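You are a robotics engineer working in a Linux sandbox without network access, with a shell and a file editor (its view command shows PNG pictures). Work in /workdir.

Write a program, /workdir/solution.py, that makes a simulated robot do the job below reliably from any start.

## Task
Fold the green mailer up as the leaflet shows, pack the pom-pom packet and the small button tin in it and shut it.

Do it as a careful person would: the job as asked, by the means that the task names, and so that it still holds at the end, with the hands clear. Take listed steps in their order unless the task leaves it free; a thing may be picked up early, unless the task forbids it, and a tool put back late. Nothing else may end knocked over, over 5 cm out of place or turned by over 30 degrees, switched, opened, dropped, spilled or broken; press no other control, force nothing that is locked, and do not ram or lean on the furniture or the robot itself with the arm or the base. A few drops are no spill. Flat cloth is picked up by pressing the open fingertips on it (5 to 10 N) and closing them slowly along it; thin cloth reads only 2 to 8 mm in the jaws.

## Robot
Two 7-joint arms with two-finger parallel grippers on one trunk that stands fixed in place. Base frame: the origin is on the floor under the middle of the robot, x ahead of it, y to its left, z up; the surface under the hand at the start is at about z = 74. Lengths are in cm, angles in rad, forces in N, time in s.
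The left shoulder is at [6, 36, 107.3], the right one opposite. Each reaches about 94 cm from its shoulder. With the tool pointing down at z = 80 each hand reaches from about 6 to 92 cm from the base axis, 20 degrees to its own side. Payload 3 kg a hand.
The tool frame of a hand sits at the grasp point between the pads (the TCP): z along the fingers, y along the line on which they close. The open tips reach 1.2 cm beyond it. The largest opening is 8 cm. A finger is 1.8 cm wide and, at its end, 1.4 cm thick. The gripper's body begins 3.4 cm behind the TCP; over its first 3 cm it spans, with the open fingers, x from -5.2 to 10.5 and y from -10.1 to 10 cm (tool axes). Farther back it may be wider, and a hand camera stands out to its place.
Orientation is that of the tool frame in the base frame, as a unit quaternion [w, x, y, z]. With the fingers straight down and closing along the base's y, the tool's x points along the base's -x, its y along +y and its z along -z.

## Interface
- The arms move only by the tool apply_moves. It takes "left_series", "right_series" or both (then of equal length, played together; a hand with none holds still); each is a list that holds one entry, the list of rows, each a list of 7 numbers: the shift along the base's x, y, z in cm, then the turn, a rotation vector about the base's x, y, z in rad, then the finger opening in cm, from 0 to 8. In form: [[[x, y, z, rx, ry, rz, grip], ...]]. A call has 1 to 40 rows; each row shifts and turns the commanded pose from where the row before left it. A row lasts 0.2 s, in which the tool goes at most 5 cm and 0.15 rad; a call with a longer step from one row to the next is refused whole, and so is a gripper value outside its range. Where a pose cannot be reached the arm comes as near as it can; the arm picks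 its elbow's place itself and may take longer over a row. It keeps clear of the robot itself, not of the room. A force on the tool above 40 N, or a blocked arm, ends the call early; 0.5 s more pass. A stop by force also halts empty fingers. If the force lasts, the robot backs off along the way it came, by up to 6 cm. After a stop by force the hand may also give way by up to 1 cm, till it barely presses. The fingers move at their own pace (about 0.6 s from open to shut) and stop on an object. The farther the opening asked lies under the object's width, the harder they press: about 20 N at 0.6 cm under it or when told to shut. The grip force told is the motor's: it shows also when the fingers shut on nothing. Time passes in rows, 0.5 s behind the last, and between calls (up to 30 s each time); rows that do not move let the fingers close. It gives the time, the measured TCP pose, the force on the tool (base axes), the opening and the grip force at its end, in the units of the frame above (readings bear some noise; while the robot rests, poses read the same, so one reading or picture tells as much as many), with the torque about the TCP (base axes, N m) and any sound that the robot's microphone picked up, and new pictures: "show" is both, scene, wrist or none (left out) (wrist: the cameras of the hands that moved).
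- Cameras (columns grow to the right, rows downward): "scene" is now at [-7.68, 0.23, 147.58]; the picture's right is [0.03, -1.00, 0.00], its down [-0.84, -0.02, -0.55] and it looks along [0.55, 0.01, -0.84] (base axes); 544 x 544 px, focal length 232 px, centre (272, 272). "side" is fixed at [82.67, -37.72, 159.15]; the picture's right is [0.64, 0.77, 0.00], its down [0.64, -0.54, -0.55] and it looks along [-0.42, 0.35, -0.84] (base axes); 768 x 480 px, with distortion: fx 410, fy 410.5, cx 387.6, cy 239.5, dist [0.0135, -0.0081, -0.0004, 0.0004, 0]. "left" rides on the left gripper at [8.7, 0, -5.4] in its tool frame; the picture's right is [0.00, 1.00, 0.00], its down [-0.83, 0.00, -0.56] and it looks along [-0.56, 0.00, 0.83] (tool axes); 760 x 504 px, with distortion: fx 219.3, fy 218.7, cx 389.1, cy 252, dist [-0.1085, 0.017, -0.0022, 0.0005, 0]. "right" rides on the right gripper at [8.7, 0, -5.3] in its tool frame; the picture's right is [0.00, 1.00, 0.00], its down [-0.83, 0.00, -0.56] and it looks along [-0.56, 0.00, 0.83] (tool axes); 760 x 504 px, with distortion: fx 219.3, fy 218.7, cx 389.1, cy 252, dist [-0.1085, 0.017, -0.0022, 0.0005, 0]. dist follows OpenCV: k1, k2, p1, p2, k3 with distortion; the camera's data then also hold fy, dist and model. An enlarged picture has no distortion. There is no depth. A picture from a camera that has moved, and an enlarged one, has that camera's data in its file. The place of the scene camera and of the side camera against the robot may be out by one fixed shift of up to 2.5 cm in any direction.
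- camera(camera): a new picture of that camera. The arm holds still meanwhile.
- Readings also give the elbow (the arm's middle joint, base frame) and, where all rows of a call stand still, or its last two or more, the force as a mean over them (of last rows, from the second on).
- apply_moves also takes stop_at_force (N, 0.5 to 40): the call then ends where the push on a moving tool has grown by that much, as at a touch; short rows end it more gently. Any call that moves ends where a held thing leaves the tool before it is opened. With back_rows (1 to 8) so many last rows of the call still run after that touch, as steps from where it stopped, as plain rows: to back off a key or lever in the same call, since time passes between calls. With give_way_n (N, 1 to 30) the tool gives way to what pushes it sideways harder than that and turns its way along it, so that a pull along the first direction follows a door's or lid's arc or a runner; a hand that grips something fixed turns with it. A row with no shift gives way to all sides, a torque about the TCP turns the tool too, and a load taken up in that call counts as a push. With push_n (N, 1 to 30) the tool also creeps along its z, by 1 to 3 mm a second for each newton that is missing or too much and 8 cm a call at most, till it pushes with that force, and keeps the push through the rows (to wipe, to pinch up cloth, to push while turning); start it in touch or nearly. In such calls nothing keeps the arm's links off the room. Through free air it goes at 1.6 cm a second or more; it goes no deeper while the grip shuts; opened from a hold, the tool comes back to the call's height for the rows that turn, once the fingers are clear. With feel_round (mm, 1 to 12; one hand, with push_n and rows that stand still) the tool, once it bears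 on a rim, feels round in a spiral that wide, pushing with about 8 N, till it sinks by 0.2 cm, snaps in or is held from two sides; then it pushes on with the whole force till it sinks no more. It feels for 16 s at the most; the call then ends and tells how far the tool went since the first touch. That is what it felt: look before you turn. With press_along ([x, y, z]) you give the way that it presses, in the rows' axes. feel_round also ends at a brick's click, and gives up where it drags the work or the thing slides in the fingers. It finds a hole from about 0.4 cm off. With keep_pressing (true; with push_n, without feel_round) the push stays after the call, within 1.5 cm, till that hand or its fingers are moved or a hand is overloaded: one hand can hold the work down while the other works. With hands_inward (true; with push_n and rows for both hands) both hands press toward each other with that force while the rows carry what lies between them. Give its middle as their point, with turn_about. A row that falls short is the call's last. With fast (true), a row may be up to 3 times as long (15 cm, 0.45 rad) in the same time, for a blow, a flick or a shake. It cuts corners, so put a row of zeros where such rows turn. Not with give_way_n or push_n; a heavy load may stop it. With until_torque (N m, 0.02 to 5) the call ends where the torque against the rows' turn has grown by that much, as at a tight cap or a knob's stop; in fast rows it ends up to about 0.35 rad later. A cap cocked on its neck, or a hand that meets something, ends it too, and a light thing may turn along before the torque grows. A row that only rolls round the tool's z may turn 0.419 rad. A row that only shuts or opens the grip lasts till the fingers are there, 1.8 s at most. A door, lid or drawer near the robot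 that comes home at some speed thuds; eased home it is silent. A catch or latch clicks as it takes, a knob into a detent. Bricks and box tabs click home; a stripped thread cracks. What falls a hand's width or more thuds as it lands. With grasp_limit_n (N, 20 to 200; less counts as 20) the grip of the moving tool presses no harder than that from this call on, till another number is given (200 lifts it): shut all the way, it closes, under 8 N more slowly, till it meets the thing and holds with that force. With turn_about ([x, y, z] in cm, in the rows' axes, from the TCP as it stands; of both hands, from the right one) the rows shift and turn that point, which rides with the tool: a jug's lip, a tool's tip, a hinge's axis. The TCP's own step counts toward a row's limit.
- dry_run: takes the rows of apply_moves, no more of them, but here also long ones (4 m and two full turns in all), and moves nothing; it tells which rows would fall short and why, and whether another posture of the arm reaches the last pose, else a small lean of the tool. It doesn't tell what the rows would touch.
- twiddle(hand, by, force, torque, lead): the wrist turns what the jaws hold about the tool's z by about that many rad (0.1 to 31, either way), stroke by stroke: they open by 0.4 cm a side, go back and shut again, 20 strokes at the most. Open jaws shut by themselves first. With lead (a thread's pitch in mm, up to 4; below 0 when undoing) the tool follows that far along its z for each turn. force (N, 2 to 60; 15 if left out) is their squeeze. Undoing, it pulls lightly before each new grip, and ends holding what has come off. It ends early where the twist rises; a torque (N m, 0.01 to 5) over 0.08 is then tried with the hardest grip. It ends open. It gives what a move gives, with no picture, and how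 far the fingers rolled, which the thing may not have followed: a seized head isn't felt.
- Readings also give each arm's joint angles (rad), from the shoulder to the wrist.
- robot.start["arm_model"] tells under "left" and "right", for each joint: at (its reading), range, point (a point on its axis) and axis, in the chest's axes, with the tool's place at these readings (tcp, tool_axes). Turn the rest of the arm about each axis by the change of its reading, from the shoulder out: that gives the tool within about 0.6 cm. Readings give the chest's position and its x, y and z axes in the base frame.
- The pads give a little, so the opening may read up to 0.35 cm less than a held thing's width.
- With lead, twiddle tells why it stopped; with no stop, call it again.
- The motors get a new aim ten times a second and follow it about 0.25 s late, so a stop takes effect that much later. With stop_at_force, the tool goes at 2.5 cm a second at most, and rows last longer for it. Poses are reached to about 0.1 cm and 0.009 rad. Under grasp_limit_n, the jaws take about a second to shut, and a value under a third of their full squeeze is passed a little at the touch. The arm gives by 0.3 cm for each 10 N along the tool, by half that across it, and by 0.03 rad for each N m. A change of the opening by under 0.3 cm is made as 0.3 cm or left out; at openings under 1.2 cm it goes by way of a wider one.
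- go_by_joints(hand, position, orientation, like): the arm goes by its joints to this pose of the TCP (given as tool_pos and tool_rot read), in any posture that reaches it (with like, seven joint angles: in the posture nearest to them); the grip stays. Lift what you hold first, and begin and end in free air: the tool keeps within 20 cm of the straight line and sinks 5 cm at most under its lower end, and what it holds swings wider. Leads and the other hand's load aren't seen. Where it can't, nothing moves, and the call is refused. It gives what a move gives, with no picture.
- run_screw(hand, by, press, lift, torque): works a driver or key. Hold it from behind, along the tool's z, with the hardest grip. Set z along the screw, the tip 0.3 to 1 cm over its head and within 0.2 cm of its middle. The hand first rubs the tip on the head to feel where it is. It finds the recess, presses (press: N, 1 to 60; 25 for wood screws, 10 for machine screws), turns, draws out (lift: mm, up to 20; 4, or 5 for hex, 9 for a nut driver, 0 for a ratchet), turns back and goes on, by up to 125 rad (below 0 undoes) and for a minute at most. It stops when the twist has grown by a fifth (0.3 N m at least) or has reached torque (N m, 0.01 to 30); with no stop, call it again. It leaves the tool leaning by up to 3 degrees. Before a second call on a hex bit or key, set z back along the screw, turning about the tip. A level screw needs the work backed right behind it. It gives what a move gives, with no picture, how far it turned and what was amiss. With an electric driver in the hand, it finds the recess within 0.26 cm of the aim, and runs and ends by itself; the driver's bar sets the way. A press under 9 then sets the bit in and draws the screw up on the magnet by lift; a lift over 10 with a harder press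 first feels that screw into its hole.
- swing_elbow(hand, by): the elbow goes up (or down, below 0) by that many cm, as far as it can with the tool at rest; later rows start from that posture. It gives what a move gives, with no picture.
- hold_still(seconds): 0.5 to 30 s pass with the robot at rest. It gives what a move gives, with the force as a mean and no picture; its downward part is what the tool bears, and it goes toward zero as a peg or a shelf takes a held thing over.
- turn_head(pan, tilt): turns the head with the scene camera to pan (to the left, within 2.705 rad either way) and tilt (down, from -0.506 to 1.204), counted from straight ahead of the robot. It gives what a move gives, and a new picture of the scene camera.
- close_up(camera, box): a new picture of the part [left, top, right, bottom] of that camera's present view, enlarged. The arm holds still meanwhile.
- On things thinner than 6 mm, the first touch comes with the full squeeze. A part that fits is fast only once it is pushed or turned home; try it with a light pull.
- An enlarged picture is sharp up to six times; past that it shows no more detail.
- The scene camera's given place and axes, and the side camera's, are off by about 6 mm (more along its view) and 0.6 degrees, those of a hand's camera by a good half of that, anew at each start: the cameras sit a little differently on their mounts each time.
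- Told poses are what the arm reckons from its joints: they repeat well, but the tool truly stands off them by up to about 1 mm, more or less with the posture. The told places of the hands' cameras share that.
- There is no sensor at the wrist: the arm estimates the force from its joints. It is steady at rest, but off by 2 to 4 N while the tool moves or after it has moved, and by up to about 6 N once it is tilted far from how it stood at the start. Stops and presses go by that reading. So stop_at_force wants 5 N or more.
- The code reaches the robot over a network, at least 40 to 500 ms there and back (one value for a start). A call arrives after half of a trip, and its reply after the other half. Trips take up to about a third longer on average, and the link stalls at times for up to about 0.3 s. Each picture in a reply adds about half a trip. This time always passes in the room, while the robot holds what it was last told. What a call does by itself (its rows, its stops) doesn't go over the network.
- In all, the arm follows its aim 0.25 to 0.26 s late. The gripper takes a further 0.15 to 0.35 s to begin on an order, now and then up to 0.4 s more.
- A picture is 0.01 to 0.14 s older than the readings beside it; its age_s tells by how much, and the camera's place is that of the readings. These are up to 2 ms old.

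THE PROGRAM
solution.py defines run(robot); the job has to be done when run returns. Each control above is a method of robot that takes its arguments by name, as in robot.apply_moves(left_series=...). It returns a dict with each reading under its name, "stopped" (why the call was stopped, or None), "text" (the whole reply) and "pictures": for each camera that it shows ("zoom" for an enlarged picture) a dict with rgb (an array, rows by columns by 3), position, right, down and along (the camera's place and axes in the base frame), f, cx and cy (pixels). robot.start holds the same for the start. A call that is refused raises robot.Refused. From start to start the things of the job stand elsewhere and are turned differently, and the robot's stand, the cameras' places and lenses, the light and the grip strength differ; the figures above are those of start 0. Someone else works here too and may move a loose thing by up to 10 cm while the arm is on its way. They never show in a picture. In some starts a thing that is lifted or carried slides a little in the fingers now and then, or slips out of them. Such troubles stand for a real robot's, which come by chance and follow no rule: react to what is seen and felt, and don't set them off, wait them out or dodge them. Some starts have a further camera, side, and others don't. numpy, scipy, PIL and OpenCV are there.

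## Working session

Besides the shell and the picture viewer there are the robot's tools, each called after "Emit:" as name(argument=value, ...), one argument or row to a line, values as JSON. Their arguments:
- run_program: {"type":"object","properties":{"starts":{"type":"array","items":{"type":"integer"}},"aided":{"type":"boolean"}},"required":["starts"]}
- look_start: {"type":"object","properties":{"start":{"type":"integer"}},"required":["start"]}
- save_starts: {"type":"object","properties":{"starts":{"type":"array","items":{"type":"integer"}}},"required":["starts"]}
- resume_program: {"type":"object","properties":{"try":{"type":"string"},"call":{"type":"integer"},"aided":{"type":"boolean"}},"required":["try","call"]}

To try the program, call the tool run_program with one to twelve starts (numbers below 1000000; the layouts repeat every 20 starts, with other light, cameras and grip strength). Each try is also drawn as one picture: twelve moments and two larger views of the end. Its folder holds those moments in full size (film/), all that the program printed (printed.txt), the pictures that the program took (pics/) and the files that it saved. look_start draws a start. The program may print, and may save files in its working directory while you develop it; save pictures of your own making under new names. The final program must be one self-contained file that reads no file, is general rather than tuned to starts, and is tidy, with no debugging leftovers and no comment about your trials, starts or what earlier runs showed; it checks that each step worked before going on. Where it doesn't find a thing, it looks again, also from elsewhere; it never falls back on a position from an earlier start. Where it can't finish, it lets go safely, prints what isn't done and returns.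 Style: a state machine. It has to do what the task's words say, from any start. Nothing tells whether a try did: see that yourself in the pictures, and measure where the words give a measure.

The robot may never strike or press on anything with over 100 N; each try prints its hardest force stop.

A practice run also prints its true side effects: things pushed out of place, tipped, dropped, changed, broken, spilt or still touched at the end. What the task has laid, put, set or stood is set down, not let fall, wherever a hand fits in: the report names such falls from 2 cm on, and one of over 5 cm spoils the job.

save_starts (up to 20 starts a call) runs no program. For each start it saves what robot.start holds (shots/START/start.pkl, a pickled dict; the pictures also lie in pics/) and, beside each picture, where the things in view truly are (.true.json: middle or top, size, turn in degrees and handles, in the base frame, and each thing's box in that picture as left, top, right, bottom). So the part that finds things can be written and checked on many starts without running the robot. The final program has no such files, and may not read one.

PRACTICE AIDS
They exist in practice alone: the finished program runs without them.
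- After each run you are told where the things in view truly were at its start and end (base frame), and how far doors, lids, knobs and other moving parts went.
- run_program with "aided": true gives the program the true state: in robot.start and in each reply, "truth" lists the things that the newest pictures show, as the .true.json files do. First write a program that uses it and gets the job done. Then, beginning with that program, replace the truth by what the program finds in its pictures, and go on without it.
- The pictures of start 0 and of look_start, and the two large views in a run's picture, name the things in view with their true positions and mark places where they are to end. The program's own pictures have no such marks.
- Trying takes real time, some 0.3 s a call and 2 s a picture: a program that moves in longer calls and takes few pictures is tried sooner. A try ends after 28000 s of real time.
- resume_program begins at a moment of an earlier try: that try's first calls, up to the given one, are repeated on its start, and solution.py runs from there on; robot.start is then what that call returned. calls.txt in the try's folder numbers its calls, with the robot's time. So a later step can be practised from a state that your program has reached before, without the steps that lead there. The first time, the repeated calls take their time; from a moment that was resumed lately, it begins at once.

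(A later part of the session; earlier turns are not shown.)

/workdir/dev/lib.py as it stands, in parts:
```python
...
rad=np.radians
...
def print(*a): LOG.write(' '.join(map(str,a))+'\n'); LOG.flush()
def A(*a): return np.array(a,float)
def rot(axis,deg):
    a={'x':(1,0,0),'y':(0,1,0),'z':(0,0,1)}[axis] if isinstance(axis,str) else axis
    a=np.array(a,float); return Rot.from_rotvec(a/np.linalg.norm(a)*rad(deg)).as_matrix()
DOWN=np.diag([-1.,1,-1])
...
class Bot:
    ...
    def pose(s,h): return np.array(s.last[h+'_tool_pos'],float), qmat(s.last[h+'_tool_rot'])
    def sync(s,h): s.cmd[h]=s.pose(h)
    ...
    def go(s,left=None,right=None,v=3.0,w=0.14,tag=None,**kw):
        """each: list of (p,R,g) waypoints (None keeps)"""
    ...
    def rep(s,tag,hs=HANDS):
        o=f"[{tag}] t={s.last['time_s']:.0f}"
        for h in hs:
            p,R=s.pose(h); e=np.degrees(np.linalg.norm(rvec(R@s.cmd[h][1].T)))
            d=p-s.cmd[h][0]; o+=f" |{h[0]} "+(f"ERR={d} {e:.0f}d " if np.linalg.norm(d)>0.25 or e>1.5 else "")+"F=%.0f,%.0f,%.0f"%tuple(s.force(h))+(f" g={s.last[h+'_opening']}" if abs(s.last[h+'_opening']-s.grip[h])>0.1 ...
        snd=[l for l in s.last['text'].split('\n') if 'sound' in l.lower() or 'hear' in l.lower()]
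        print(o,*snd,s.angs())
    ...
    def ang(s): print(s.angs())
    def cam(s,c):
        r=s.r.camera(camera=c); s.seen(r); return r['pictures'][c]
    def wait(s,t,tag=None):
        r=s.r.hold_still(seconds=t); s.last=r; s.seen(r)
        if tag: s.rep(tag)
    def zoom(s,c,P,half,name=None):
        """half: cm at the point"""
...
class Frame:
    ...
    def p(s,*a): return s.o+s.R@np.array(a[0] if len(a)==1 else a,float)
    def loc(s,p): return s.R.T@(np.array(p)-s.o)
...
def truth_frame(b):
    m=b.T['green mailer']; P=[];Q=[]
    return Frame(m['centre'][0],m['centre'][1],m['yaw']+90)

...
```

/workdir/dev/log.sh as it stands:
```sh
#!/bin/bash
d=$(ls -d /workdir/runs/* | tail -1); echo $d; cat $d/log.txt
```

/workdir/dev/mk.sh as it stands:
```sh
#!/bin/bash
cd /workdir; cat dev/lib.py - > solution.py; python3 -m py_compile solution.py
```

View /tmp/s.png

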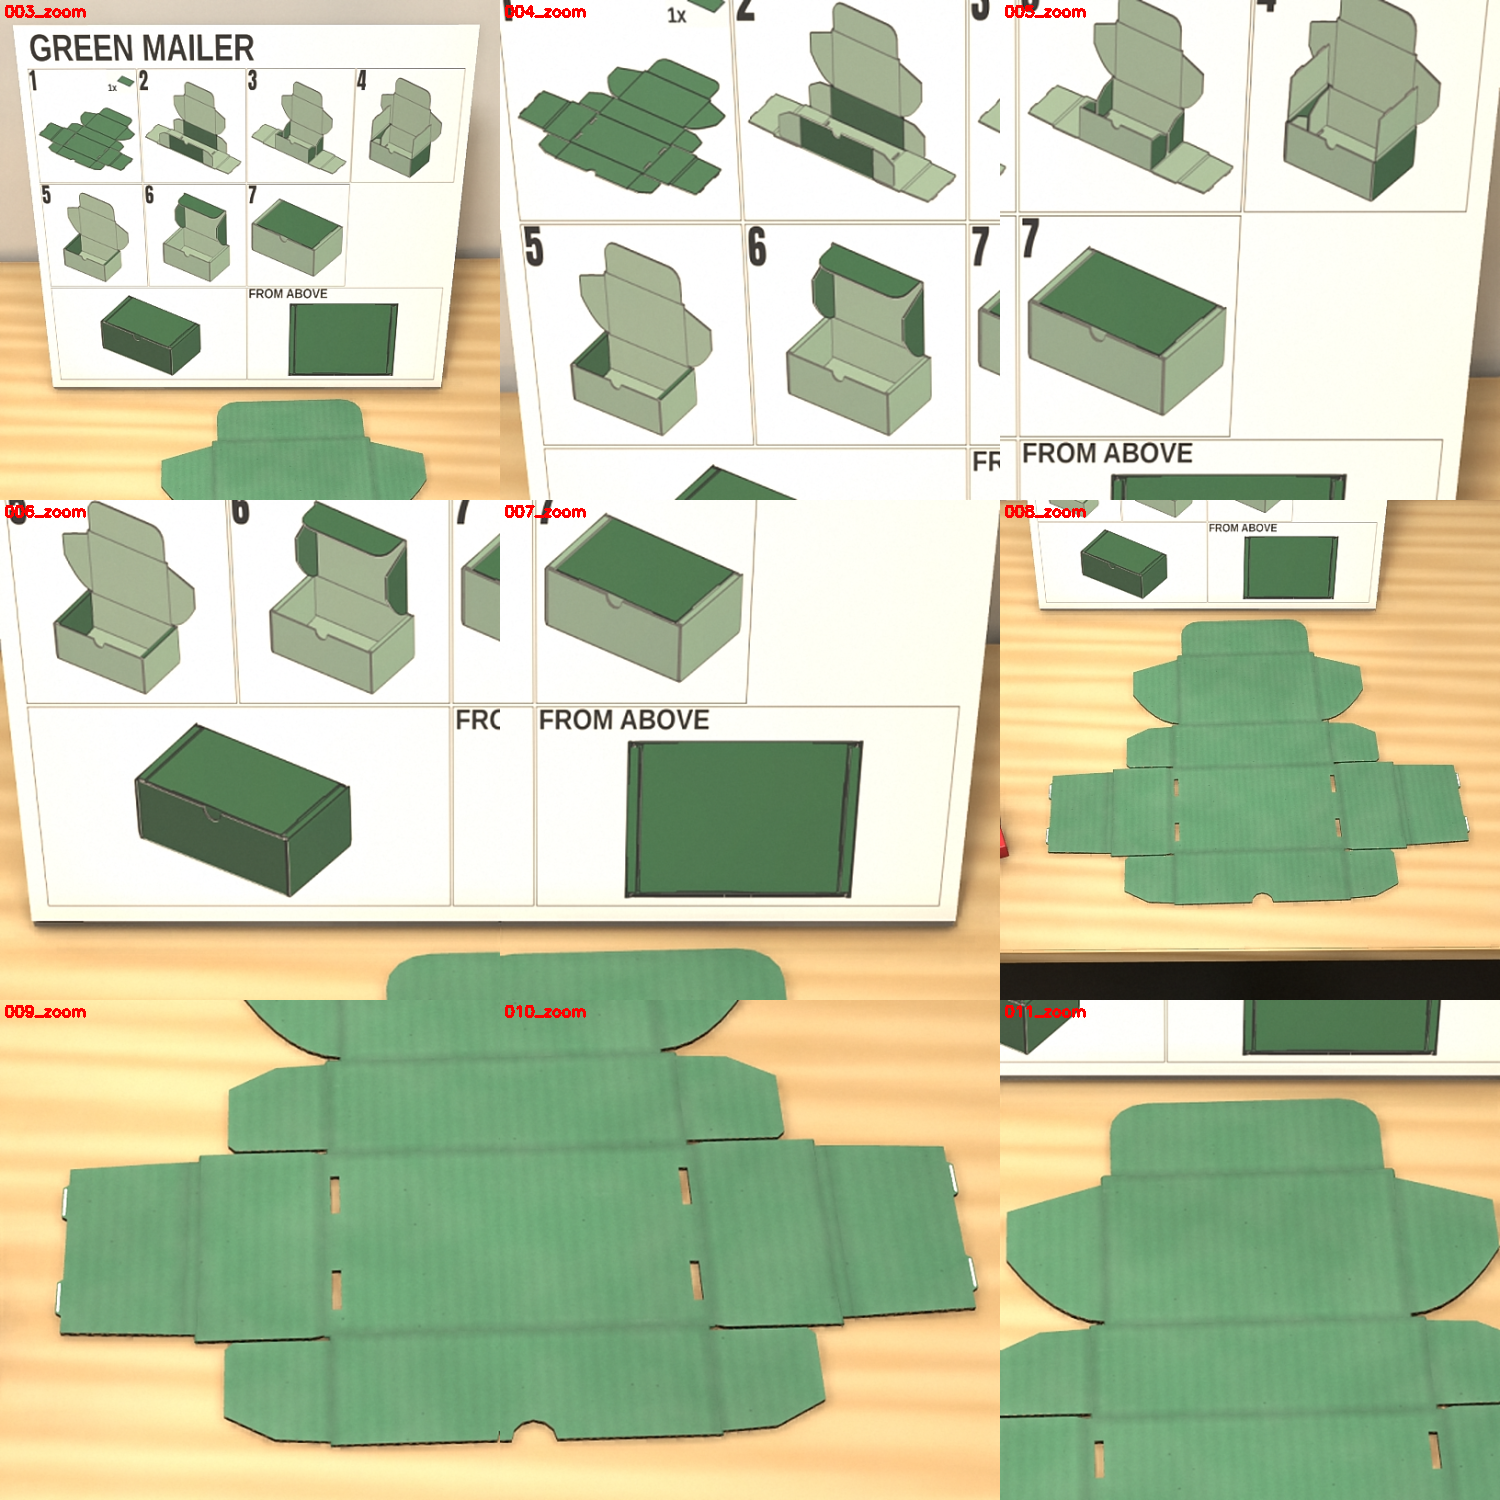

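```bash
cd /workdir; n=$(wc -l < dev/lib.py); tail -n +$((n+1)) solution.py; dev/log.sh | cut -c1-200 | tail -40; ls runs/015_start5 runs/014_start5; cat runs/014_start5/log.txt | cut -c1-160 | tail -50
```

```text
def run(robot):
    b=Bot(robot); b.watch=('front',)
    b.go(left=(b.cmd['left'][0]+A(0,0,2),None),v=1); b.sync('left')
    M=Frame(46.3,1.5,3); RH=rot('y',35)@DOWN
    R,tip=rot('y',-20)@DOWN,(-0.9,0,1.2)
    b.go(right=[M.at((-9,-4,8),R,tip=tip),M.at((-14,-4,8),R,tip=tip)],left=M.at((4,3,2),RH),tag='a')
    b.go(left=M.at((3.5,4,1.2),RH,g=8),v=1)
    b.go(left=M.at((3.5,4,0.35),RH),v=0.2,tag='hold')
    def at(a,r=5.0,off=0.15): return M.at((-5.55-r*np.cos(rad(a))-off*np.sin(rad(a)),-5,0.15+r*np.sin(rad(a))-off*np.cos(rad(a))),R,tip=tip if a<105 else (0.9,0,1.2) if a>155 else (-0.9,0,1.2))
    b.go(right=[M.at((-14,-5,1),R,tip=tip),at(8)],v=1)
    a0=10
    for a,t in ((110,0),(110,30),(110,0),(110,0)):
        b.go(right=[at(x) for x in range(a0,a+1,5)],v=0.8,tag=f'fold{a}')
        if t: b.wait(t)
        a0=max(10,a-70)
        b.go(right=[at(x) for x in range(a,a0-1,-5)],v=0.8,tag=f'rel{a0}')
    b.go(right=[at(x) for x in range(a0,121,5)],v=0.8,tag=f'fold')
    b.go(left=[M.at((3.5,4,2),RH),M.at((8,10,10),RH)],tag='away')
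    for a in (135,150,160,170):
        b.go(right=[at(a)],v=0.4,tag=f'fold{a}')
    b.zoom('scene',M.p(-4,0,1),15)
    b.go(right=[at(x) for x in range(170,60,-10)],v=0.8,tag=f'rel')
    b.go(right=M.at((-12,-10,12),R,tip=tip),tag='up')
    b.cam('side'); b.ang()
/workdir/runs/015_start5
[a] t=97 |l F=1,-0,-2 |r F=1,-2,-1 || [46.2, 1.6, 74.1] -87 0 front=20
[hold] t=100 |l ERR=[0.03 0.01 0.5 ] 0d F=-4,3,14 || [46.2, 1.5, 74.1] -87 0 front=20
[fold110] t=109 |r F=-2,-1,-1 || [46.7, 1.5, 74.1] -86 0 front=106
[rel40] t=113 |r F=0,0,-1 || [46.7, 1.5, 74.1] -86 0 front=53
[fold110] t=117 |r F=-4,0,-1 || [46.7, 1.5, 74.1] -86 0 front=106
[rel40] t=152 |r F=-0,-0,0 || [46.7, 1.5, 74.1] -86 0 front=62
[fold110] t=156 |r F=-3,-0,0 || [46.7, 1.5, 74.1] -86 0 front=106
[rel40] t=160 |r F=1,-1,-2 || [46.7, 1.5, 74.1] -86 0 front=62
[fold110] t=164 |r F=-3,-1,-1 || [46.7, 1.5, 74.1] -86 0 front=106
[rel40] t=168 |r F=-0,-0,-2 || [46.7, 1.5, 74.1] -86 0 front=62
[fold] t=172 |r F=-3,0,-0 || [46.7, 1.5, 74.1] -86 0 front=116
[away] t=174 |l F=2,0,-0 || [50.4, 2.0, 74.2] -83 0 front=69
[fold135] t=176 |r F=2,0,-1 || [52.4, 2.2, 74.1] -82 0 front=58
[fold150] t=177 |r F=0,0,-0 || [52.9, 2.2, 74.2] -82 0 front=59
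[fold160] t=180 |r F=-2,-0,0 || [55.0, 2.5, 74.2] -80 0 front=58
[fold170] t=181 |r F=0,0,0 || [55.8, 2.7, 74.2] -80 0 front=52
[rel] t=188 |r F=2,1,-2 || [55.8, 2.7, 74.2] -80 0 front=52
[up] t=190 |r F=-1,-0,-1 || [55.8, 2.7, 74.2] -80 0 front=52
|| [55.8, 2.7, 74.2] -80 0 front=52
runs/014_start5:
calls.txt
film
film.png
log.txt
pics
printed.txt
solution.py

runs/015_start5:
calls.txt
film
film.png
log.txt
pics
printed.txt
solution.py
[a] t=96 |l ERR=[-0.27  0.02 -0.43] 1d F=1,0,-2 |r F=2,-1,-1 || [46.3, 1.5, 74.2] -87 0 front=20
[hold] t=99 |l ERR=[-0.25  0.05  0.48] 0d F=-8,5,24 || [46.3, 1.5, 74.1] -87 0 front=20
[fold65] t=106 |r F=-3,-1,-4 || [46.6, 1.5, 74.2] -87 1 back=1 front=62
[rel10] t=109 |r F=-0,0,-3 || [46.6, 1.5, 74.1] -87 0 front=29
|| [46.6, 1.5, 74.1] -87 0 front=29
[fold90] t=118 |r F=-3,0,-2 || [46.6, 1.5, 74.1] -87 0 front=86
[rel20] t=123 |r F=0,-0,-1 || [46.6, 1.5, 74.1] -87 0 front=45
|| [46.6, 1.5, 74.1] -87 0 front=45
[fold90] t=131 |r F=-4,-1,-2 || [46.6, 1.5, 74.1] -87 0 front=86
[rel20] t=135 |r F=0,-2,-1 || [46.6, 1.5, 74.1] -87 0 front=47
|| [46.6, 1.5, 74.1] -87 0 front=47
[fold105] t=144 |r F=-5,1,-1 || [46.6, 1.5, 74.1] -87 0 front=108
[rel35] t=149 |r F=2,-1,-2 || [46.6, 1.5, 74.1] -87 0 front=55
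|| [46.6, 1.5, 74.1] -87 0 front=55
[fold120] t=157 |r F=-3,-0,-0 || [46.6, 1.5, 74.1] -87 0 front=121
[rel50] t=162 |r F=0,-0,-2 || [46.6, 1.5, 74.1] -87 0 front=63
|| [46.6, 1.5, 74.1] -87 0 front=63
[fold135] t=171 |r F=-3,-0,0 || [46.6, 1.4, 74.1] -87 0 front=134
[rel65] t=176 |r F=2,-1,-1 || [46.6, 1.4, 74.1] -87 0 front=73
|| [46.6, 1.4, 74.1] -87 0 front=73
[fold150] t=184 |r ERR=[-0.27  0.02  0.26] 0d F=-8,-4,6 || [46.6, 1.4, 74.1] -87 0 front=144 Lfe=-17 Rfe=-17
[rel80] t=189 |r F=1,0,-2 || [46.6, 1.4, 74.1] -87 0 front=79 Lfe=-7 Rfe=-7
|| [46.6, 1.4, 74.1] -87 0 front=79 Lfe=-7 Rfe=-7
[w] t=224 |l ERR=[ 0.1  -0.04  0.48] 0d F=1,1,21 |r F=1,-0,-1 || [46.6, 1.4, 74.1] -87 0 front=79 Lfe=-7 Rfe=-7
[w] t=255 |l ERR=[ 0.1  -0.04  0.48] 0d F=1,1,21 |r F=1,-0,-1 || [46.6, 1.4, 74.1] -87 0 front=79 Lfe=-7 Rfe=-7
```

```bash
cd /workdir; dev/mk.sh <<'E'
def run(robot):
    b=Bot(robot); b.watch=('front',)
    b.go(left=(b.cmd['left'][0]+A(0,0,2),None),v=1); b.sync('left')
    M=Frame(46.3,1.5,3); RH=rot('y',35)@DOWN
    R,tip=rot('y',-20)@DOWN,(-0.9,0,1.2)
    b.go(right=[M.at((-9,-4,8),R,tip=tip),M.at((-14,-4,8),R,tip=tip)],left=M.at((4,3,2),RH),tag='a')
    b.go(left=M.at((3.5,4,1.2),RH,g=8),v=1)
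    b.go(left=M.at((3.5,4,0.25),RH),v=0.2,tag='hold')
    def at(a,r=5.0,off=0.15): return M.at((-5.55-r*np.cos(rad(a))-off*np.sin(rad(a)),-5,0.15+r*np.sin(rad(a))-off*np.cos(rad(a))),R,tip=tip)
    b.go(right=[M.at((-14,-5,1),R,tip=tip),at(8)],v=1)
    a0=10
    for a,t in ((125,0),(125,2),(125,5),(125,10),(125,30),(125,90),(135,30),(142,30),(150,30)):
        b.go(right=[at(x) for x in list(range(a0,a,5))+[a]],v=0.8,tag=f'fold{a}')
        tt=t
        while tt>0: b.wait(min(30,tt)); tt-=30
        if t: b.rep(f'held {t}',['right'])
        a0=50
        b.go(right=[at(x) for x in range(a,a0-1,-5)],v=0.8,tag=f'rel{a0}')
    b.wait(30,tag='w'); b.cam('scene'); b.ang()
E
```

```text
(no output)
```

Emit:
resume_program(
  try="013_start5",
  call=39,
  aided=true,
)

```text
start 5: the program ran to its end; ended at 452 s after 35 calls; force stops 0; side effects: kit mailer is still touched; picture: runs/016_start5/film.png
truly, at the start (base frame, cm): green mailer middle [50.7, 2.2, 74.1], turned -99.0 degrees; pom-pom packet middle [71.7, 39.3, 74.9], turned -65.0 degrees; green mailer inside top [51.1, 2.1, 74.3], turned -99.0 degrees; small button tin middle [50.3, -29.6, 74.9], turned 24.0 degrees; green mailer left inner wall middle [53.8, 21.3, 74.1], turned to 0.0 degrees (shut 90.0, open 0.0); green mailer left wall top middle [53.2, 17.9, 74.1], turned to 0.0 degrees (shut 90.0, open 0.0); green mailer left outer wall middle [52.7, 14.5, 74.1], turned to -0.0 degrees (shut 90.0, open 0.0); green mailer left back ear middle [61.1, 12.1, 74.1], turned to 0.0 degrees (shut 90.0, open 0.0); green mailer right inner wall middle [47.5, -17.0, 74.1], turned to 0.0 degrees (shut 90.0, open 0.0); green mailer right wall top middle [48.1, -13.6, 74.1],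 turned to 0.0 degrees (shut 90.0, open 0.0); green mailer left lid wing middle [69.6, 9.7, 74.1], turned to 0.0 degrees (shut 90.0, open 0.0); green mailer right back ear middle [57.4, -10.6, 74.1], turned to 0.0 degrees (shut 90.0, open 0.0); green mailer right outer wall middle [48.6, -10.2, 74.1], turned to -0.0 degrees (shut 90.0, open 0.0); green mailer left front ear middle [44.0, 14.9, 74.1], turned to -0.0 degrees (shut 90.0, open 0.0); end board middle [60.5, 55.3, 79.1], turned -90.0 degrees; green mailer right lid wing middle [66.2, -11.1, 74.1], turned to 0.0 degrees (shut 90.0, open 0.0)
truly, at the end (base frame, cm): green mailer middle [46.7, 1.4, 74.1], turned -86.0 degrees; pom-pom packet middle [71.7, 39.3, 74.9], turned -65.0 degrees; green mailer inside top [47.1, 1.4, 74.3], turned -86.0 degrees; small button tin middle [50.3, -29.6, 74.9], turned 24.0 degrees; green mailer back wall middle [55.5, 2.1, 74.1], turned to 0.0 degrees (shut 90.0, open 0.0); green mailer front wall middle [40.8, 1.0, 77.3], turned to 86.5 degrees (shut 90.0, open 0.0); green mailer right front ear middle [41.2, -10.5, 77.1], turned to -11.0 degrees (shut 90.0, open 0.0); green mailer left back ear middle [54.5, 13.5, 74.2], turned to 0.1 degrees (shut 90.0, open 0.0); green mailer left outer wall middle [45.8, 13.9, 74.2], turned to 0.1 degrees (shut 90.0, open 0.0); green mailer left wall top middle [45.5, 17.4, 74.2], turned to -0.1 degrees (shut 90.0, open 0.0); green mailer left front ear middle [39.5, 12.4, 77.1], turned to -11.0 degrees (shut 90.0, open 0.0); green mailer right outer wall middle [47.6, -11.0, 74.2], turned to 0.0 degrees (shut 90.0, open 0.0); green mailer lid middle [64.1, 2.7, 74.2], turned to -0.0 degrees (shut 90.0, open 0.0); green mailer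 left lid wing middle [63.3, 13.2, 74.2], turned to 0.0 degrees (shut 90.0, open 0.0); green mailer left inner wall middle [45.3, 20.8, 74.2], turned to -0.0 degrees (shut 90.0, open 0.0); green mailer right back ear middle [56.1, -9.4, 74.2], turned to 0.0 degrees (shut 90.0, open 0.0)
truly, parts that move: green mailer left inner wall turns from 90 (shut) to 0 (open) degrees: 0 at the start, 0 to 0 on the way, -0 at the end; green mailer left wall top turns from 90 (shut) to 0 (open) degrees: 0 at the start, -0.1 to 0 on the way, -0.1 at the end; green mailer left outer wall turns from 90 (shut) to 0 (open) degrees: -0 at the start, -0 to 0.7 on the way, 0.1 at the end; green mailer left back ear turns from 90 (shut) to 0 (open) degrees: 0 at the start, 0 to 0.1 on the way, 0.1 at the end; green mailer right inner wall turns from 90 (shut) to 0 (open) degrees: 0 at the start, 0 to 0 on the way, 0 at the end; green mailer right wall top turns from 90 (shut) to 0 (open) degrees: 0 at the start, -0.1 to 0 on the way, -0.1 at the end; green mailer left lid wing turns from 90 (shut) to 0 (open) degrees: 0 at the start, 0 to 0.1 on the way, 0 at the end; green mailer right back ear turns from 90 (shut) to 0 (open) degrees: 0 at the start, 0 to 0 on the way, 0 at the end
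```

```bash
cd /workdir; dev/log.sh | cut -c1-200
```

```text
/workdir/runs/016_start5
[a] t=97 |l F=1,-0,-2 |r F=1,-2,-1 || [46.2, 1.6, 74.1] -87 0 front=20
[hold] t=100 |l ERR=[ 0.03 -0.    0.59] 0d F=-5,4,16 || [46.2, 1.5, 74.1] -87 0 front=20
[fold125] t=110 |r F=-3,-0,0 || [46.6, 1.4, 74.1] -86 0 front=122
[rel50] t=114 |r F=-0,0,-1 || [46.6, 1.4, 74.1] -86 0 front=62
[fold125] t=118 |r F=-4,0,1 || [46.6, 1.5, 74.1] -86 0 front=122
[held 2] t=121 |r F=-3,0,1 || [46.6, 1.4, 74.1] -86 0 front=122
[rel50] t=125 |r F=1,-0,-2 || [46.6, 1.4, 74.1] -86 0 front=70
[fold125] t=129 |r F=-0,1,-0 || [46.6, 1.4, 74.1] -86 0 front=122
[held 5] t=135 |r F=0,0,-1 || [46.6, 1.4, 74.1] -86 0 front=122
[rel50] t=139 |r F=1,-1,-2 || [46.6, 1.4, 74.1] -86 0 front=72
[fold125] t=143 |r F=-3,1,-0 || [46.6, 1.4, 74.1] -86 0 front=122
[held 10] t=154 |r F=-2,1,0 || [46.6, 1.4, 74.1] -86 0 front=122
[rel50] t=159 |r F=1,-1,-1 || [46.6, 1.4, 74.1] -86 0 front=72
[fold125] t=163 |r F=-2,0,0 || [46.6, 1.4, 74.1] -86 0 front=122
[held 30] t=194 |r F=-2,-2,0 || [46.6, 1.4, 74.1] -86 0 front=123
[rel50] t=198 |r F=1,-1,-1 || [46.6, 1.4, 74.1] -86 0 front=72
[fold125] t=202 |r F=-2,-0,-1 || [46.6, 1.4, 74.1] -86 0 front=123
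[held 90] t=295 |r F=-2,-0,-0 || [46.6, 1.4, 74.1] -86 0 front=122
[rel50] t=299 |r F=-0,1,1 || [46.6, 1.4, 74.1] -86 0 front=72
[fold135] t=303 |r F=-2,1,1 || [46.6, 1.4, 74.1] -86 0 front=132
[held 30] t=334 |r F=-3,-0,1 || [46.6, 1.4, 74.1] -86 0 front=133
[rel50] t=339 |r F=-0,-1,-2 || [46.6, 1.4, 74.1] -86 0 front=79
[fold142] t=344 |r F=-4,1,4 || [46.6, 1.4, 74.1] -86 0 front=138 Lfe=-5 Rfe=-5
[held 30] t=375 |r F=-3,1,4 || [46.7, 1.4, 74.1] -86 0 front=138 Lfe=-7 Rfe=-7
[rel50] t=380 |r F=-1,-0,-1 || [46.7, 1.4, 74.1] -86 0 front=82 Lfe=-1 Rfe=-1
[fold150] t=385 |r ERR=[-0.18  0.08  0.35] 0d F=-10,-4,11 || [46.7, 1.4, 74.1] -86 0 front=143 Lfe=-16 Rfe=-16
[held 30] t=416 |r F=-5,-2,6 || [46.7, 1.4, 74.1] -86 0 front=145 Lfe=-24 Rfe=-24
[rel50] t=421 |r F=0,-0,-1 || [46.7, 1.4, 74.1] -86 0 front=86 Lfe=-11 Rfe=-11
[w] t=452 |l ERR=[ 0.29 -0.07  0.6 ] 0d F=2,0,12 |r F=1,-0,-1 || [46.7, 1.4, 74.1] -86 0 front=86 Lfe=-11 Rfe=-11
|| [46.7, 1.4, 74.1] -86 0 front=86 Lfe=-11 Rfe=-11
```

```bash
cd /workdir; python3 - <<'E'
import json
for s in range(20):
    t={x['name']:x for x in json.load(open(f'shots/{s}/pics/000_scene.true.json'))['things']}
    m=t['green mailer']; print(s,m['centre'][:2],(m['yaw']+90+180)%360-180,'pk',t.get('pom-pom packet',{}).get('centre'),'tin',t.get('small button tin',{}).get('centre'))
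E
dev/mk.sh <<'E'
def run(robot):
    b=Bot(robot); b.watch=('back',)
    M=truth_frame(b); RH=rot('y',-15)@DOWN
    R,tip=DOWN,(0.9,0,1.2)
    b.go(left=M.at((3.5,0,6),RH,g=8),right=M.at((30,0,6),R,tip=tip,g=0),tag='a')
    b.go(right=M.at((29.5,0,0.8),R,tip=tip),left=M.at((3.5,0,1.2),RH),v=1)
    b.go(right=M.at((29.5,0,0.1),R,tip=tip),v=0.2)
    b.go(right=M.at((28.3,0,0.1),R,tip=tip),v=0.2,tag='touch')
    b.go(left=M.at((3.2,0,0.1),RH),v=0.2,tag='hold')
    hx=5.65-0.32; L=22.97
    for d in (0.1,0.2,0.4):
        def at(a,d): return M.at((hx+(L-d)*np.cos(rad(a)),0,0.1+(L-d)*np.sin(rad(a))),R,tip=tip)
        b.go(right=at(0,d),v=0.05,tag=f'push{d}')
        for a in (2,5,10,15,20,25,30):
            b.go(right=at(a,d),v=0.3,tag=f'lift{a}',show='scene')
            if b.T['green mailer back wall']['now']<a*0.3: break
        b.wait(3)
        b.go(right=[at(a,-2),at(4,-2)],v=1); b.cam('scene'); b.ang()
        if b.T['green mailer back wall']['now']>3: break
        b.go(right=at(0,-2),v=0.2);b.go(right=at(0,0),v=0.3)
E
```

```text
0 [44.3, -0.1] -43.0 pk [39.4, 29.7, 74.9] tin [53.0, -28.9, 74.9]
1 [39.3, 3.2] 29.0 pk [45.2, 46.1, 74.9] tin [37.2, -24.9, 74.9]
2 [49.3, 6.8] 52.0 pk [41.4, 33.7, 74.9] tin [42.7, -17.1, 74.9]
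3 [49.6, 15.6] 46.0 pk [50.7, 44.8, 74.9] tin [55.6, -27.8, 74.9]
4 [62.1, 2.3] 144.0 pk [64.1, 29.1, 74.9] tin [64.0, -24.5, 74.9]
5 [50.7, 2.2] -9.0 pk [71.7, 39.3, 74.9] tin [50.3, -29.6, 74.9]
6 [51.9, -11.8] 81.0 pk [61.2, 23.8, 74.9] tin [44.7, -28.2, 74.9]
7 [49.4, 13.0] -71.0 pk [46.5, 32.6, 74.9] tin [39.8, -18.2, 74.9]
8 [52.5, 4.2] 63.0 pk [54.8, 38.3, 74.9] tin [45.7, -21.4, 74.9]
9 [48.4, -9.8] 11.0 pk [52.4, 18.7, 74.9] tin [42.3, -33.6, 74.9]
10 [47.2, 4.4] -122.0 pk [38.6, 41.7, 74.9] tin [56.1, -21.8, 74.9]
11 [48.3, 3.5] -8.0 pk [54.3, 44.6, 74.9] tin [53.1, -24.8, 74.9]
12 [35.2, 4.0] -16.0 pk [42.8, 40.3, 74.9] tin [31.2, -28.9, 74.9]
13 [41.0, 3.8] -19.0 pk [35.8, 29.3, 74.9] tin [37.2, -32.4, 74.9]
14 [41.5, 1.4] 0.0 pk [45.9, 38.7, 74.9] tin [38.8, -35.1, 74.9]
15 [48.0, -5.0] 19.0 pk [48.7, 37.9, 74.9] tin [53.1, -38.1, 74.9]
16 [53.7, -4.0] -54.0 pk [56.2, 21.6, 74.9] tin [46.4, -27.8, 74.9]
17 [45.9, -4.6] 1.0 pk [43.1, 25.4, 74.9] tin [46.8, -37.0, 74.9]
18 [49.8, 8.2] 3.0 pk [60.0, 35.6, 74.9] tin [48.8, -37.9, 74.9]
19 [63.3, 7.1] -145.0 pk [65.0, 31.4, 74.9] tin [57.2, -29.2, 74.9]
```

Emit:
run_program(
  starts=[17],
  aided=true,
)

```text
start 17: the program ran to its end; ended at 48 s after 27 calls; force stops 0; side effects: kit mailer is still touched; picture: runs/017_start17/film.png
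truly, at the start (base frame, cm): green mailer middle [45.9, -4.6, 74.1], turned -89.0 degrees; pom-pom packet middle [43.1, 25.4, 74.9], turned 20.0 degrees; green mailer inside top [46.3, -4.6, 74.3], turned -89.0 degrees; small button tin middle [46.8, -37.0, 74.9], turned -46.0 degrees; green mailer left lid wing middle [63.1, 6.3, 74.1], turned to 0.0 degrees (shut 90.0, open 0.0); green mailer left back ear middle [54.3, 7.1, 74.1], turned to 0.0 degrees (shut 90.0, open 0.0); green mailer left inner wall middle [45.4, 14.8, 74.1], turned to 0.0 degrees (shut 90.0, open 0.0); green mailer left wall top middle [45.5, 11.4, 74.1], turned to 0.0 degrees (shut 90.0, open 0.0); mailer leaflet middle [86.0, 0.5, 87.3], turned -91.0 degrees; green mailer left outer wall middle [45.6, 7.9, 74.1], turned to -0.0 degrees (shut 90.0, open 0.0); green mailer right inner wall middle [46.4, -24.0, 74.1], turned to 0.0 degrees (shut 90.0, open 0.0); end board middle [50.5, 45.3, 79.1], turned -90.0 degrees; green mailer right wall top middle [46.3, -20.6, 74.1], turned to 0.0 degrees (shut 90.0, open 0.0); green mailer lid middle [63.3, -4.2, 74.1], turned to -0.0 degrees (shut 90.0, open 0.0); green mailer tuck flap middle [71.6, -4.0, 74.1], turned to -0.0 degrees (shut 90.0, open 0.0); green mailer right outer wall middle [46.2, -17.1, 74.1], turned to -0.0 degrees (shut 90.0, open 0.0)
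truly, at the end (base frame, cm): green mailer middle [45.5, -4.7, 74.1], turned -89.0 degrees; pom-pom packet middle [43.1, 25.4, 74.9], turned 20.0 degrees; green mailer inside top [45.9, -4.7, 74.3], turned -89.0 degrees; small button tin middle [46.8, -37.0, 74.9], turned -46.0 degrees; green mailer tuck flap middle [71.2, -4.1, 74.2], turned to 0.1 degrees (shut 90.0, open 0.0); green mailer back wall middle [54.3, -4.5, 74.2], turned to 0.0 degrees (shut 90.0, open 0.0); green mailer front wall middle [36.8, -4.9, 74.2], turned to 0.0 degrees (shut 90.0, open 0.0); green mailer lid middle [63.0, -4.3, 74.2], turned to -0.0 degrees (shut 90.0, open 0.0); green mailer left back ear middle [53.9, 7.0, 74.2], turned to 0.0 degrees (shut 90.0, open 0.0); green mailer right back ear middle [54.5, -16.0, 74.2], turned to 0.0 degrees (shut 90.0, open 0.0); green mailer left outer wall middle [45.2, 7.8, 74.2], turned to 0.1 degrees (shut 90.0, open 0.0); green mailer right outer wall middle [45.8, -17.2, 74.1], turned to 0.0 degrees (shut 90.0, open 0.0); mailer leaflet middle [88.7, 0.7, 87.3], turned -88.0 degrees; green mailer left lid wing middle [62.8, 6.2, 74.2], turned to 0.0 degrees (shut 90.0, open 0.0); green mailer right lid wing middle [63.3, -14.8, 74.2], turned to -0.0 degrees (shut 90.0, open 0.0); green mailer left wall top middle [45.2, 11.2, 74.2], turned to -0.0 degrees (shut 90.0, open 0.0)
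truly, parts that move: green mailer left lid wing turns from 90 (shut) to 0 (open) degrees: 0 at the start, 0 to 0 on the way, 0 at the end; green mailer left back ear turns from 90 (shut) to 0 (open) degrees: 0 at the start, 0 to 0 on the way, 0 at the end; green mailer left inner wall turns from 90 (shut) to 0 (open) degrees: 0 at the start, 0 to 0 on the way, 0 at the end; green mailer left wall top turns from 90 (shut) to 0 (open) degrees: 0 at the start, 0 to 0 on the way, -0 at the end; green mailer left outer wall turns from 90 (shut) to 0 (open) degrees: -0 at the start, -0 to 0.1 on the way, 0.1 at the end; green mailer right inner wall turns from 90 (shut) to 0 (open) degrees: 0 at the start, 0 to 0 on the way, 0 at the end; green mailer right wall top turns from 90 (shut) to 0 (open) degrees: 0 at the start, 0 to 0 on the way, -0 at the end; green mailer lid turns from 90 (shut) to 0 (open) degrees: -0 at the start, -0 to 1.5 on the way, -0 at the end
```

```bash
cd /workdir; dev/log.sh | cut -c1-200
```

```text
/workdir/runs/017_start17
[a] t=4 |l F=1,-1,2 |r F=0,1,1 || [45.9, -4.6, 74.1] -89 0 back=-0
[touch] t=9 |r F=2,2,1 || [45.8, -4.6, 74.1] -89 0 back=0
[hold] t=10 |l ERR=[0.17 0.05 0.41] 0d F=1,2,10 || [45.7, -4.6, 74.1] -89 0 back=0
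[push0.1] t=11 |r F=2,0,1 || [45.7, -4.7, 74.1] -89 0 back=0
[lift2] t=12 |r F=-0,-1,-1 || [45.6, -4.7, 74.1] -89 0 back=0
|| [45.7, -4.7, 74.1] -89 0 back=0
[push0.2] t=23 |r F=5,1,-1 || [45.6, -4.7, 74.1] -89 0 back=0
[lift2] t=24 |r F=0,0,0 || [45.6, -4.7, 74.1] -89 0 back=0
|| [45.6, -4.7, 74.1] -89 0 back=0
[push0.4] t=36 |r ERR=[0.33 0.02 0.11] 0d F=6,1,0 || [45.6, -4.7, 74.1] -89 0 back=0
[lift2] t=37 |r ERR=[0.28 0.01 0.09] 0d F=6,1,-0 || [45.5, -4.7, 74.1] -89 0 lid=2 back=1
[lift5] t=38 |r F=2,0,-2 || [45.5, -4.7, 74.1] -89 0 back=0
|| [45.5, -4.7, 74.1] -89 0 back=0
```

```bash
cd /workdir; grep -l . runs/0{06,07,08,09,10,11,12}*/log.txt | while read f; do echo $f; grep -E "lift|hold" $f | cut -c1-130 | head -12; done
```

```text
runs/006_start17/log.txt
[hold] t=6 |l ERR=[ 0.01 -0.04  0.65] 0d F=-6,1,16 || [45.9, -4.7, 74.1] -89 0 front=-0
runs/007_start17/log.txt
[hold] t=6 |l ERR=[ 0.03 -0.06  0.67] 0d F=-5,0,16 || [45.9, -4.6, 74.1] -89 0 front=0
runs/008_start17/log.txt
[hold] t=6 |l ERR=[ 0.03 -0.07  0.79] 0d F=-1,0,18 || [45.9, -4.6, 74.1] -89 0 front=0
runs/009_start17/log.txt
[hold0.6] t=6 |l F=-1,0,5 || [45.9, -4.6, 74.1] -89 0 front=0
[hold0.35] t=11 |l ERR=[-0.16 -0.01  0.45] 0d F=-6,-3,14 || [45.9, -4.8, 74.1] -88 0 front=0
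  STOP hold0.0 stopped in row 9 (left hand): the force on the tool passed its limit at 40 N (the readings are from after the stop)
[hold0.0] t=16 |l F=-2,1,2 || [45.6, -5.0, 74.1] -88 0 front=0
[hold] t=23 |l ERR=[ 0.02 -0.09  0.5 ] 0d F=-3,0,15 || [45.4, -5.2, 74.1] -88 0 front=0
runs/010_start17/log.txt
[hold] t=6 |l ERR=[ 0.06 -0.1   0.36] 0d F=-4,-0,9 || [45.9, -4.7, 74.1] -89 0 front=0
[hold] t=21 |l ERR=[ 0.07 -0.04  0.37] 0d F=-4,2,12 || [46.2, -4.7, 74.1] -88 0 front=1
[hold] t=37 |l ERR=[ 0.05 -0.09  0.35] 0d F=-3,2,10 || [46.7, -4.7, 74.1] -88 0 front=1
runs/011_start17/log.txt
[hold] t=6 |l F=-2,-1,7 || [45.9, -4.6, 74.1] -89 0 front=-0
[hold] t=15 |l ERR=[ 0.12 -0.07  0.33] 0d F=-2,1,10 || [40.1, -5.0, 74.1] -89 0 front=0
runs/012_start17/log.txt
[hold] t=10 |l F=-2,0,5 || [45.9, -4.6, 74.1] -89 0 front=0
[hold] t=28 |l ERR=[-0.03  0.02  0.31] 0d F=-2,-0,6 || [46.3, -4.8, 74.1] -89 0 front=0
[hold] t=50 |l ERR=[-0.    0.05  0.31] 0d F=-2,2,8 || [46.8, -4.7, 74.1] -86 0 front=0
```

```bash
cd /workdir; for r in 010 012; do tail -n 28 runs/${r}*/solution.py | sed -n '/def run/,$p'; cut -c1-130 runs/${r}*/log.txt | head -44; done
```

```text
def run(robot):
    b=Bot(robot); M=Frame(45.9,-4.6,1.45); b.watch=('front',)
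    RH=rot('y',25)@DOWN
    b.go(left=M.at((3.5,-2,3),RH,g=8),right=M.at((-16,-3,6),DOWN,g=0),tag='a')
    def tipat(tip): return M.loc(b.pose('right')[0]+b.pose('right')[1]@np.array(tip))
    R,tip=DOWN,(-0.9,0,1.2)
    for depth,v in ((0.7,0.6),(1.0,0.6),(1.0,0.2)):
        b.cam('side'); m=b.T['green mailer']; M=Frame(*m['centre'][:2],m['yaw']+90.3)
        b.go(left=M.at((3.5,-2,1.0),RH),v=1)
        b.go(left=M.at((3.5,-2,0.3),RH),v=0.2,tag='hold')
        b.go(right=M.at((-13,-3,1),R,tip=tip))
        b.go(right=M.at((-12.4,-3,0.05),R,tip=tip),v=0.15,tag='down'); print(tipat(tip))
        L=6.22-depth
        b.go(right=M.at((-5.65-L,-3,0.0),R,tip=tip),v=0.2,tag='push'); print(tipat(tip)); b.rep('both')
        for aa in ((4,8,12),(16,20,25),(30,35)):
            b.go(right=[M.at((-5.65+depth-6.22*np.cos(rad(a)),-3,6.22*np.sin(rad(a))),R,tip=tip) for a in aa],v=v,tag=f'a{aa}'); print(tipat(tip))
        b.go(right=M.at((-14,-3,4),R,tip=tip),left=M.at((3.5,-2,1.0),RH),v=1,tag='back')
        b.wait(3,'w')
        if b.T['green mailer front wall']['now']>3: break
[a] t=3 |l F=-1,-0,2 |r F=-1,1,-0 || [45.9, -4.6, 74.1] -89 0 front=0
[hold] t=6 |l ERR=[ 0.06 -0.1   0.36] 0d F=-4,-0,9 || [45.9, -4.7, 74.1] -89 0 front=0
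[down] t=9 |r F=1,0,2 || [45.9, -4.7, 74.1] -89 0 front=0
[-12.45  -3.11   0.07]
[push] t=11 |r ERR=[-0.35 -0.18  0.02] 0d F=-9,0,5 || [46.3, -4.6, 74.1] -88 0 front=-0
[-11.53  -3.17   0.02]
[both] t=11 |l ERR=[ 0.31 -0.08  0.36] 1d F=2,-1,9 |r ERR=[-0.35 -0.18  0.02] 0d F=-9,0,5 || [46.3, -4.6, 74.1] -88 0 front=-0
[a(4, 8, 12)] t=12 |r F=-0,0,-1 || [46.3, -4.6, 74.1] -88 0 front=1
[-11.05  -3.14   1.32]
[a(16, 20, 25)] t=13 |r F=-0,1,-2 || [46.3, -4.6, 74.1] -88 0 front=1
[-10.6   -3.15   2.61]
[a(30, 35)] t=14 |r F=-0,1,-1 || [46.3, -4.6, 74.1] -88 0 front=1
[-10.07  -3.13   3.61]
[back] t=16 |l F=-1,-2,2 |r F=-1,2,-2 || [46.2, -4.6, 74.2] -88 0 front=1
[w] t=19 |l F=-1,-2,2 |r F=-1,2,-2 || [46.2, -4.6, 74.2] -88 0 front=1
[hold] t=21 |l ERR=[ 0.07 -0.04  0.37] 0d F=-4,2,12 || [46.2, -4.7, 74.1] -88 0 front=1
[down] t=24 |r F=0,0,-0 || [46.2, -4.7, 74.1] -88 0 front=1
[-12.47  -3.13   0.11]
[push] t=27 |r ERR=[-0.41 -0.22  0.01] 0d F=-12,-2,7 || [46.8, -4.7, 74.1] -88 0 front=0
[-11.29  -3.21   0.01]
[both] t=27 |l ERR=[ 0.4  -0.03  0.36] 1d F=3,-1,9 |r ERR=[-0.41 -0.22  0.01] 0d F=-12,-2,7 || [46.8, -4.7, 74.1] -88 0 front=0
[a(4, 8, 12)] t=28 |r F=-2,1,-0 || [46.9, -4.6, 74.1] -88 0 front=1
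[-10.76  -3.15   1.23]
[a(16, 20, 25)] t=29 |r F=1,0,-1 || [46.9, -4.6, 74.1] -88 0 front=1
[-10.36  -3.15   2.56]
[a(30, 35)] t=30 |r F=-1,2,-0 || [46.9, -4.6, 74.1] -88 0 front=1
[-9.81 -3.16  3.53]
[back] t=32 |l F=-1,-3,2 |r F=0,0,0 || [46.7, -4.6, 74.1] -88 0 front=1
[w] t=35 |l F=-0,-3,2 |r F=0,0,-0 || [46.7, -4.6, 74.1] -88 0 front=1
[hold] t=37 |l ERR=[ 0.05 -0.09  0.35] 0d F=-3,2,10 || [46.7, -4.7, 74.1] -88 0 front=1
[down] t=40 |r F=-0,0,1 || [46.8, -4.7, 74.1] -88 0 front=1
[-12.53  -3.14   0.04]
  STOP push stopped in row 8 (right hand): the force on the tool passed its limit at 40 N (the readings are from after the stop); 
[push] t=43 |r F=0,1,3 g=1.01 || [47.5, -4.7, 74.1] -87 0 front=1
[-11.36  -3.42   0.17]
[both] t=43 |l ERR=[ 0.33 -0.1   0.38] 1d F=-2,-1,3 |r F=0,1,3 g=1.01 || [47.5, -4.7, 74.1] -87 0 front=1
[a(4, 8, 12)] t=45 |r ERR=[ 0.    0.24 -0.18] 1d F=1,0,0 || [47.7, -4.7, 74.1] -87 0 front=1
[-10.72  -2.75   1.11]
[a(16, 20, 25)] t=48 |r ERR=[-0.09  0.24 -0.17] 1d F=-1,0,1 || [47.7, -4.7, 74.1] -87 0 front=1
[-10.37  -2.76   2.46]
[a(30, 35)] t=49 |r ERR=[-0.04  0.2  -0.21] 1d F=-0,0,0 || [47.7, -4.7, 74.1] -87 0 front=1
[-9.78 -2.79  3.36]
[back] t=51 |l ERR=[ 0.39 -0.1   0.33] 1d F=-1,-1,1 |r ERR=[-0.04  0.25 -0.11] 1d F=0,1,0 || [47.7, -4.7, 74.1] -87 0 front=1
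[w] t=54 |l ERR=[ 0.38 -0.1   0.32] 1d F=-1,-1,1 |r ERR=[-0.03  0.25 -0.12] 1d F=0,1,0 || [47.7, -4.7, 74.1] -87 0 front=1
  NOTE a right hand out of reach, approached as far as the arm can: row 11 (row 11: joint 2, 4 at its end (1 is at the shoulder); 
[a] t=3 |r ERR=[ 2.25 -0.93  1.62] 0d F=-1,1,-0 || [45.9, -4.6, 74.1] -89 0 front=0
time_s: 3.3
left_tool_pos: [64.8, 21.29, 97.61]
left_tool_rot: [0.0, 0.0, 1.0, 0.0]
left_contact_force: [-1.8, -1.0, 1.0]
left_ft_torque: [0.11, -0.13, -0.02]
left_opening: 7.99
left_grip_force: 0.1
left_joint angles: [0.185, 0.274, 0.063, 1.962, -0.023, 0.908, 0.26]
left_elbow: [22.1, 32.5, 135.5]
right_tool_pos: [26.54, -21.08, 90.82]
right_tool_rot: [-0.001, -0.012, 1.0, -0.002]
right_contact_force: [-0.9, 0.6, -0.3]
right_ft_torque: [-0.11, -0.23, 0.03]
right_opening: 0.0
right_grip_force: 31.7
right_joint angles: [-0.367, -1.723, 1.405, 3.032, 1.417, 1.74, -0.281]
right_elbow: [-20.4, -17.08, 103.91]
right hand out of reach, approached as far as the arm can: row 11 (row 11: joint 2, 4 at its end (1 is at the shoulder); short by 
right joints allow a turn about the tool's z of: [2.269, -3.316]
chest position: [0.0, -0.0, 107.28]
chest axes: [[1.0, 0.0, 0.0], [0.0, 1.0, 0.0], [0.0, 0.0, 1.0]]
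head pan, tilt: [0.002, 1.124]
[a] t=7 |l F=1,1,1 |r F=0,0,1 || [45.9, -4.6, 74.1] -89 0 front=0
[hold] t=10 |l F=-2,0,5 || [45.9, -4.6, 74.1] -89 0 front=0
[drag] t=12 |l F=-4,0,6 || [47.1, -4.7, 74.1] -88 0 front=0
[drag] t=15 |l F=0,-0,4 || [46.2, -4.9, 74.1] -89 0 front=0
[turn] t=17 |l F=-2,-0,3 || [46.2, -4.8, 74.1] -89 0 front=0
[turn] t=19 |l F=-1,-1,5 || [46.3, -4.8, 74.1] -89 0 front=0
[turned] t=26 |l F=-1,-2,2 || [46.3, -4.8, 74.1] -89 0 front=0
[hold] t=28 |l ERR=[-0.03  0.02  0.31] 0d F=-2,-0,6 || [46.3, -4.8, 74.1] -89 0 front=0
[near] t=32 |r F=1,0,1 || [46.3, -4.8, 74.1] -89 0 front=0
[down] t=35 |r F=1,0,2 || [46.3, -4.8, 74.1] -89 0 front=0
[-12.5   -5.83   0.12]
[push] t=37 |r F=-2,2,2 || [46.7, -4.7, 74.1] -87 0 front=0
[-11.29  -5.89   0.11]
[both] t=37 |l ERR=[0.   0.02 0.31] 0d F=1,-0,7 |r F=-2,2,2 || [46.7, -4.7, 74.1] -87 0 front=0
[a(2,)] t=38 |r F=-1,3,-1 || [46.8, -4.7, 74.1] -86 0 front=0
[-11.21  -5.89   0.34]
[a(4,)] t=38 |r F=1,3,-1 || [46.8, -4.7, 74.1] -86 0 front=0
[-11.19  -5.88   0.53]
[a(8, 12)] t=40 |r F=-0,2,0 || [46.8, -4.7, 74.1] -86 0 front=0
[-11.13  -5.86   1.41]
```

```bash
cd /workdir; dev/mk.sh <<'E'
def run(robot):
    b=Bot(robot); b.watch=('front',)
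    M=Frame(45.9,-4.6,1.45); RH=rot('y',25)@DOWN
    def tipat(tip): return M.loc(b.pose('right')[0]+b.pose('right')[1]@np.array(tip))
    R,tip=DOWN,(-0.9,0,1.2)
    b.go(left=M.at((-4.5,4.5,4),RH,g=8),right=M.at((-14,-5,6),R,tip=tip,g=0),tag='a')
    b.go(right=M.at((-13,-5,0.8),R,tip=tip),left=M.at((-4.5,4.5,1.2),RH),v=1)
    b.go(right=M.at((-13,-5,0.08),R,tip=tip),v=0.2)
    b.go(left=M.at((-4.5,4.5,0.15),RH),v=0.2,tag='hold')
    hx=-5.65; L=6.22
    for d in (0.25,0.4,0.6):
        def at(a,d): return M.at((hx-(L-d)*np.cos(rad(a)),-5,0.08+(L-d)*np.sin(rad(a))),R,tip=tip)
        b.go(right=at(0,d),v=0.1,tag=f'push{d}'); print(tipat(tip))
        for a in (2,4,6,8,10,13,16,20,25,30,35):
            b.go(right=at(a,d),v=0.15,tag=f'lift{a}'); print(tipat(tip))
            if a in(4,8): b.zoom('right',M.p(-12,-5,0.3),2.5)
            if b.T['green mailer front wall']['now']<a*0.3: break
        b.wait(5)
        b.go(right=[at(a,-2),at(4,-2)],v=1); b.cam('scene'); b.ang()
        if b.T['green mailer front wall']['now']>3: break
        b.go(right=at(0,-2),v=0.2);b.go(right=at(0,0),v=0.3)
E
```

```text
(no output)
```

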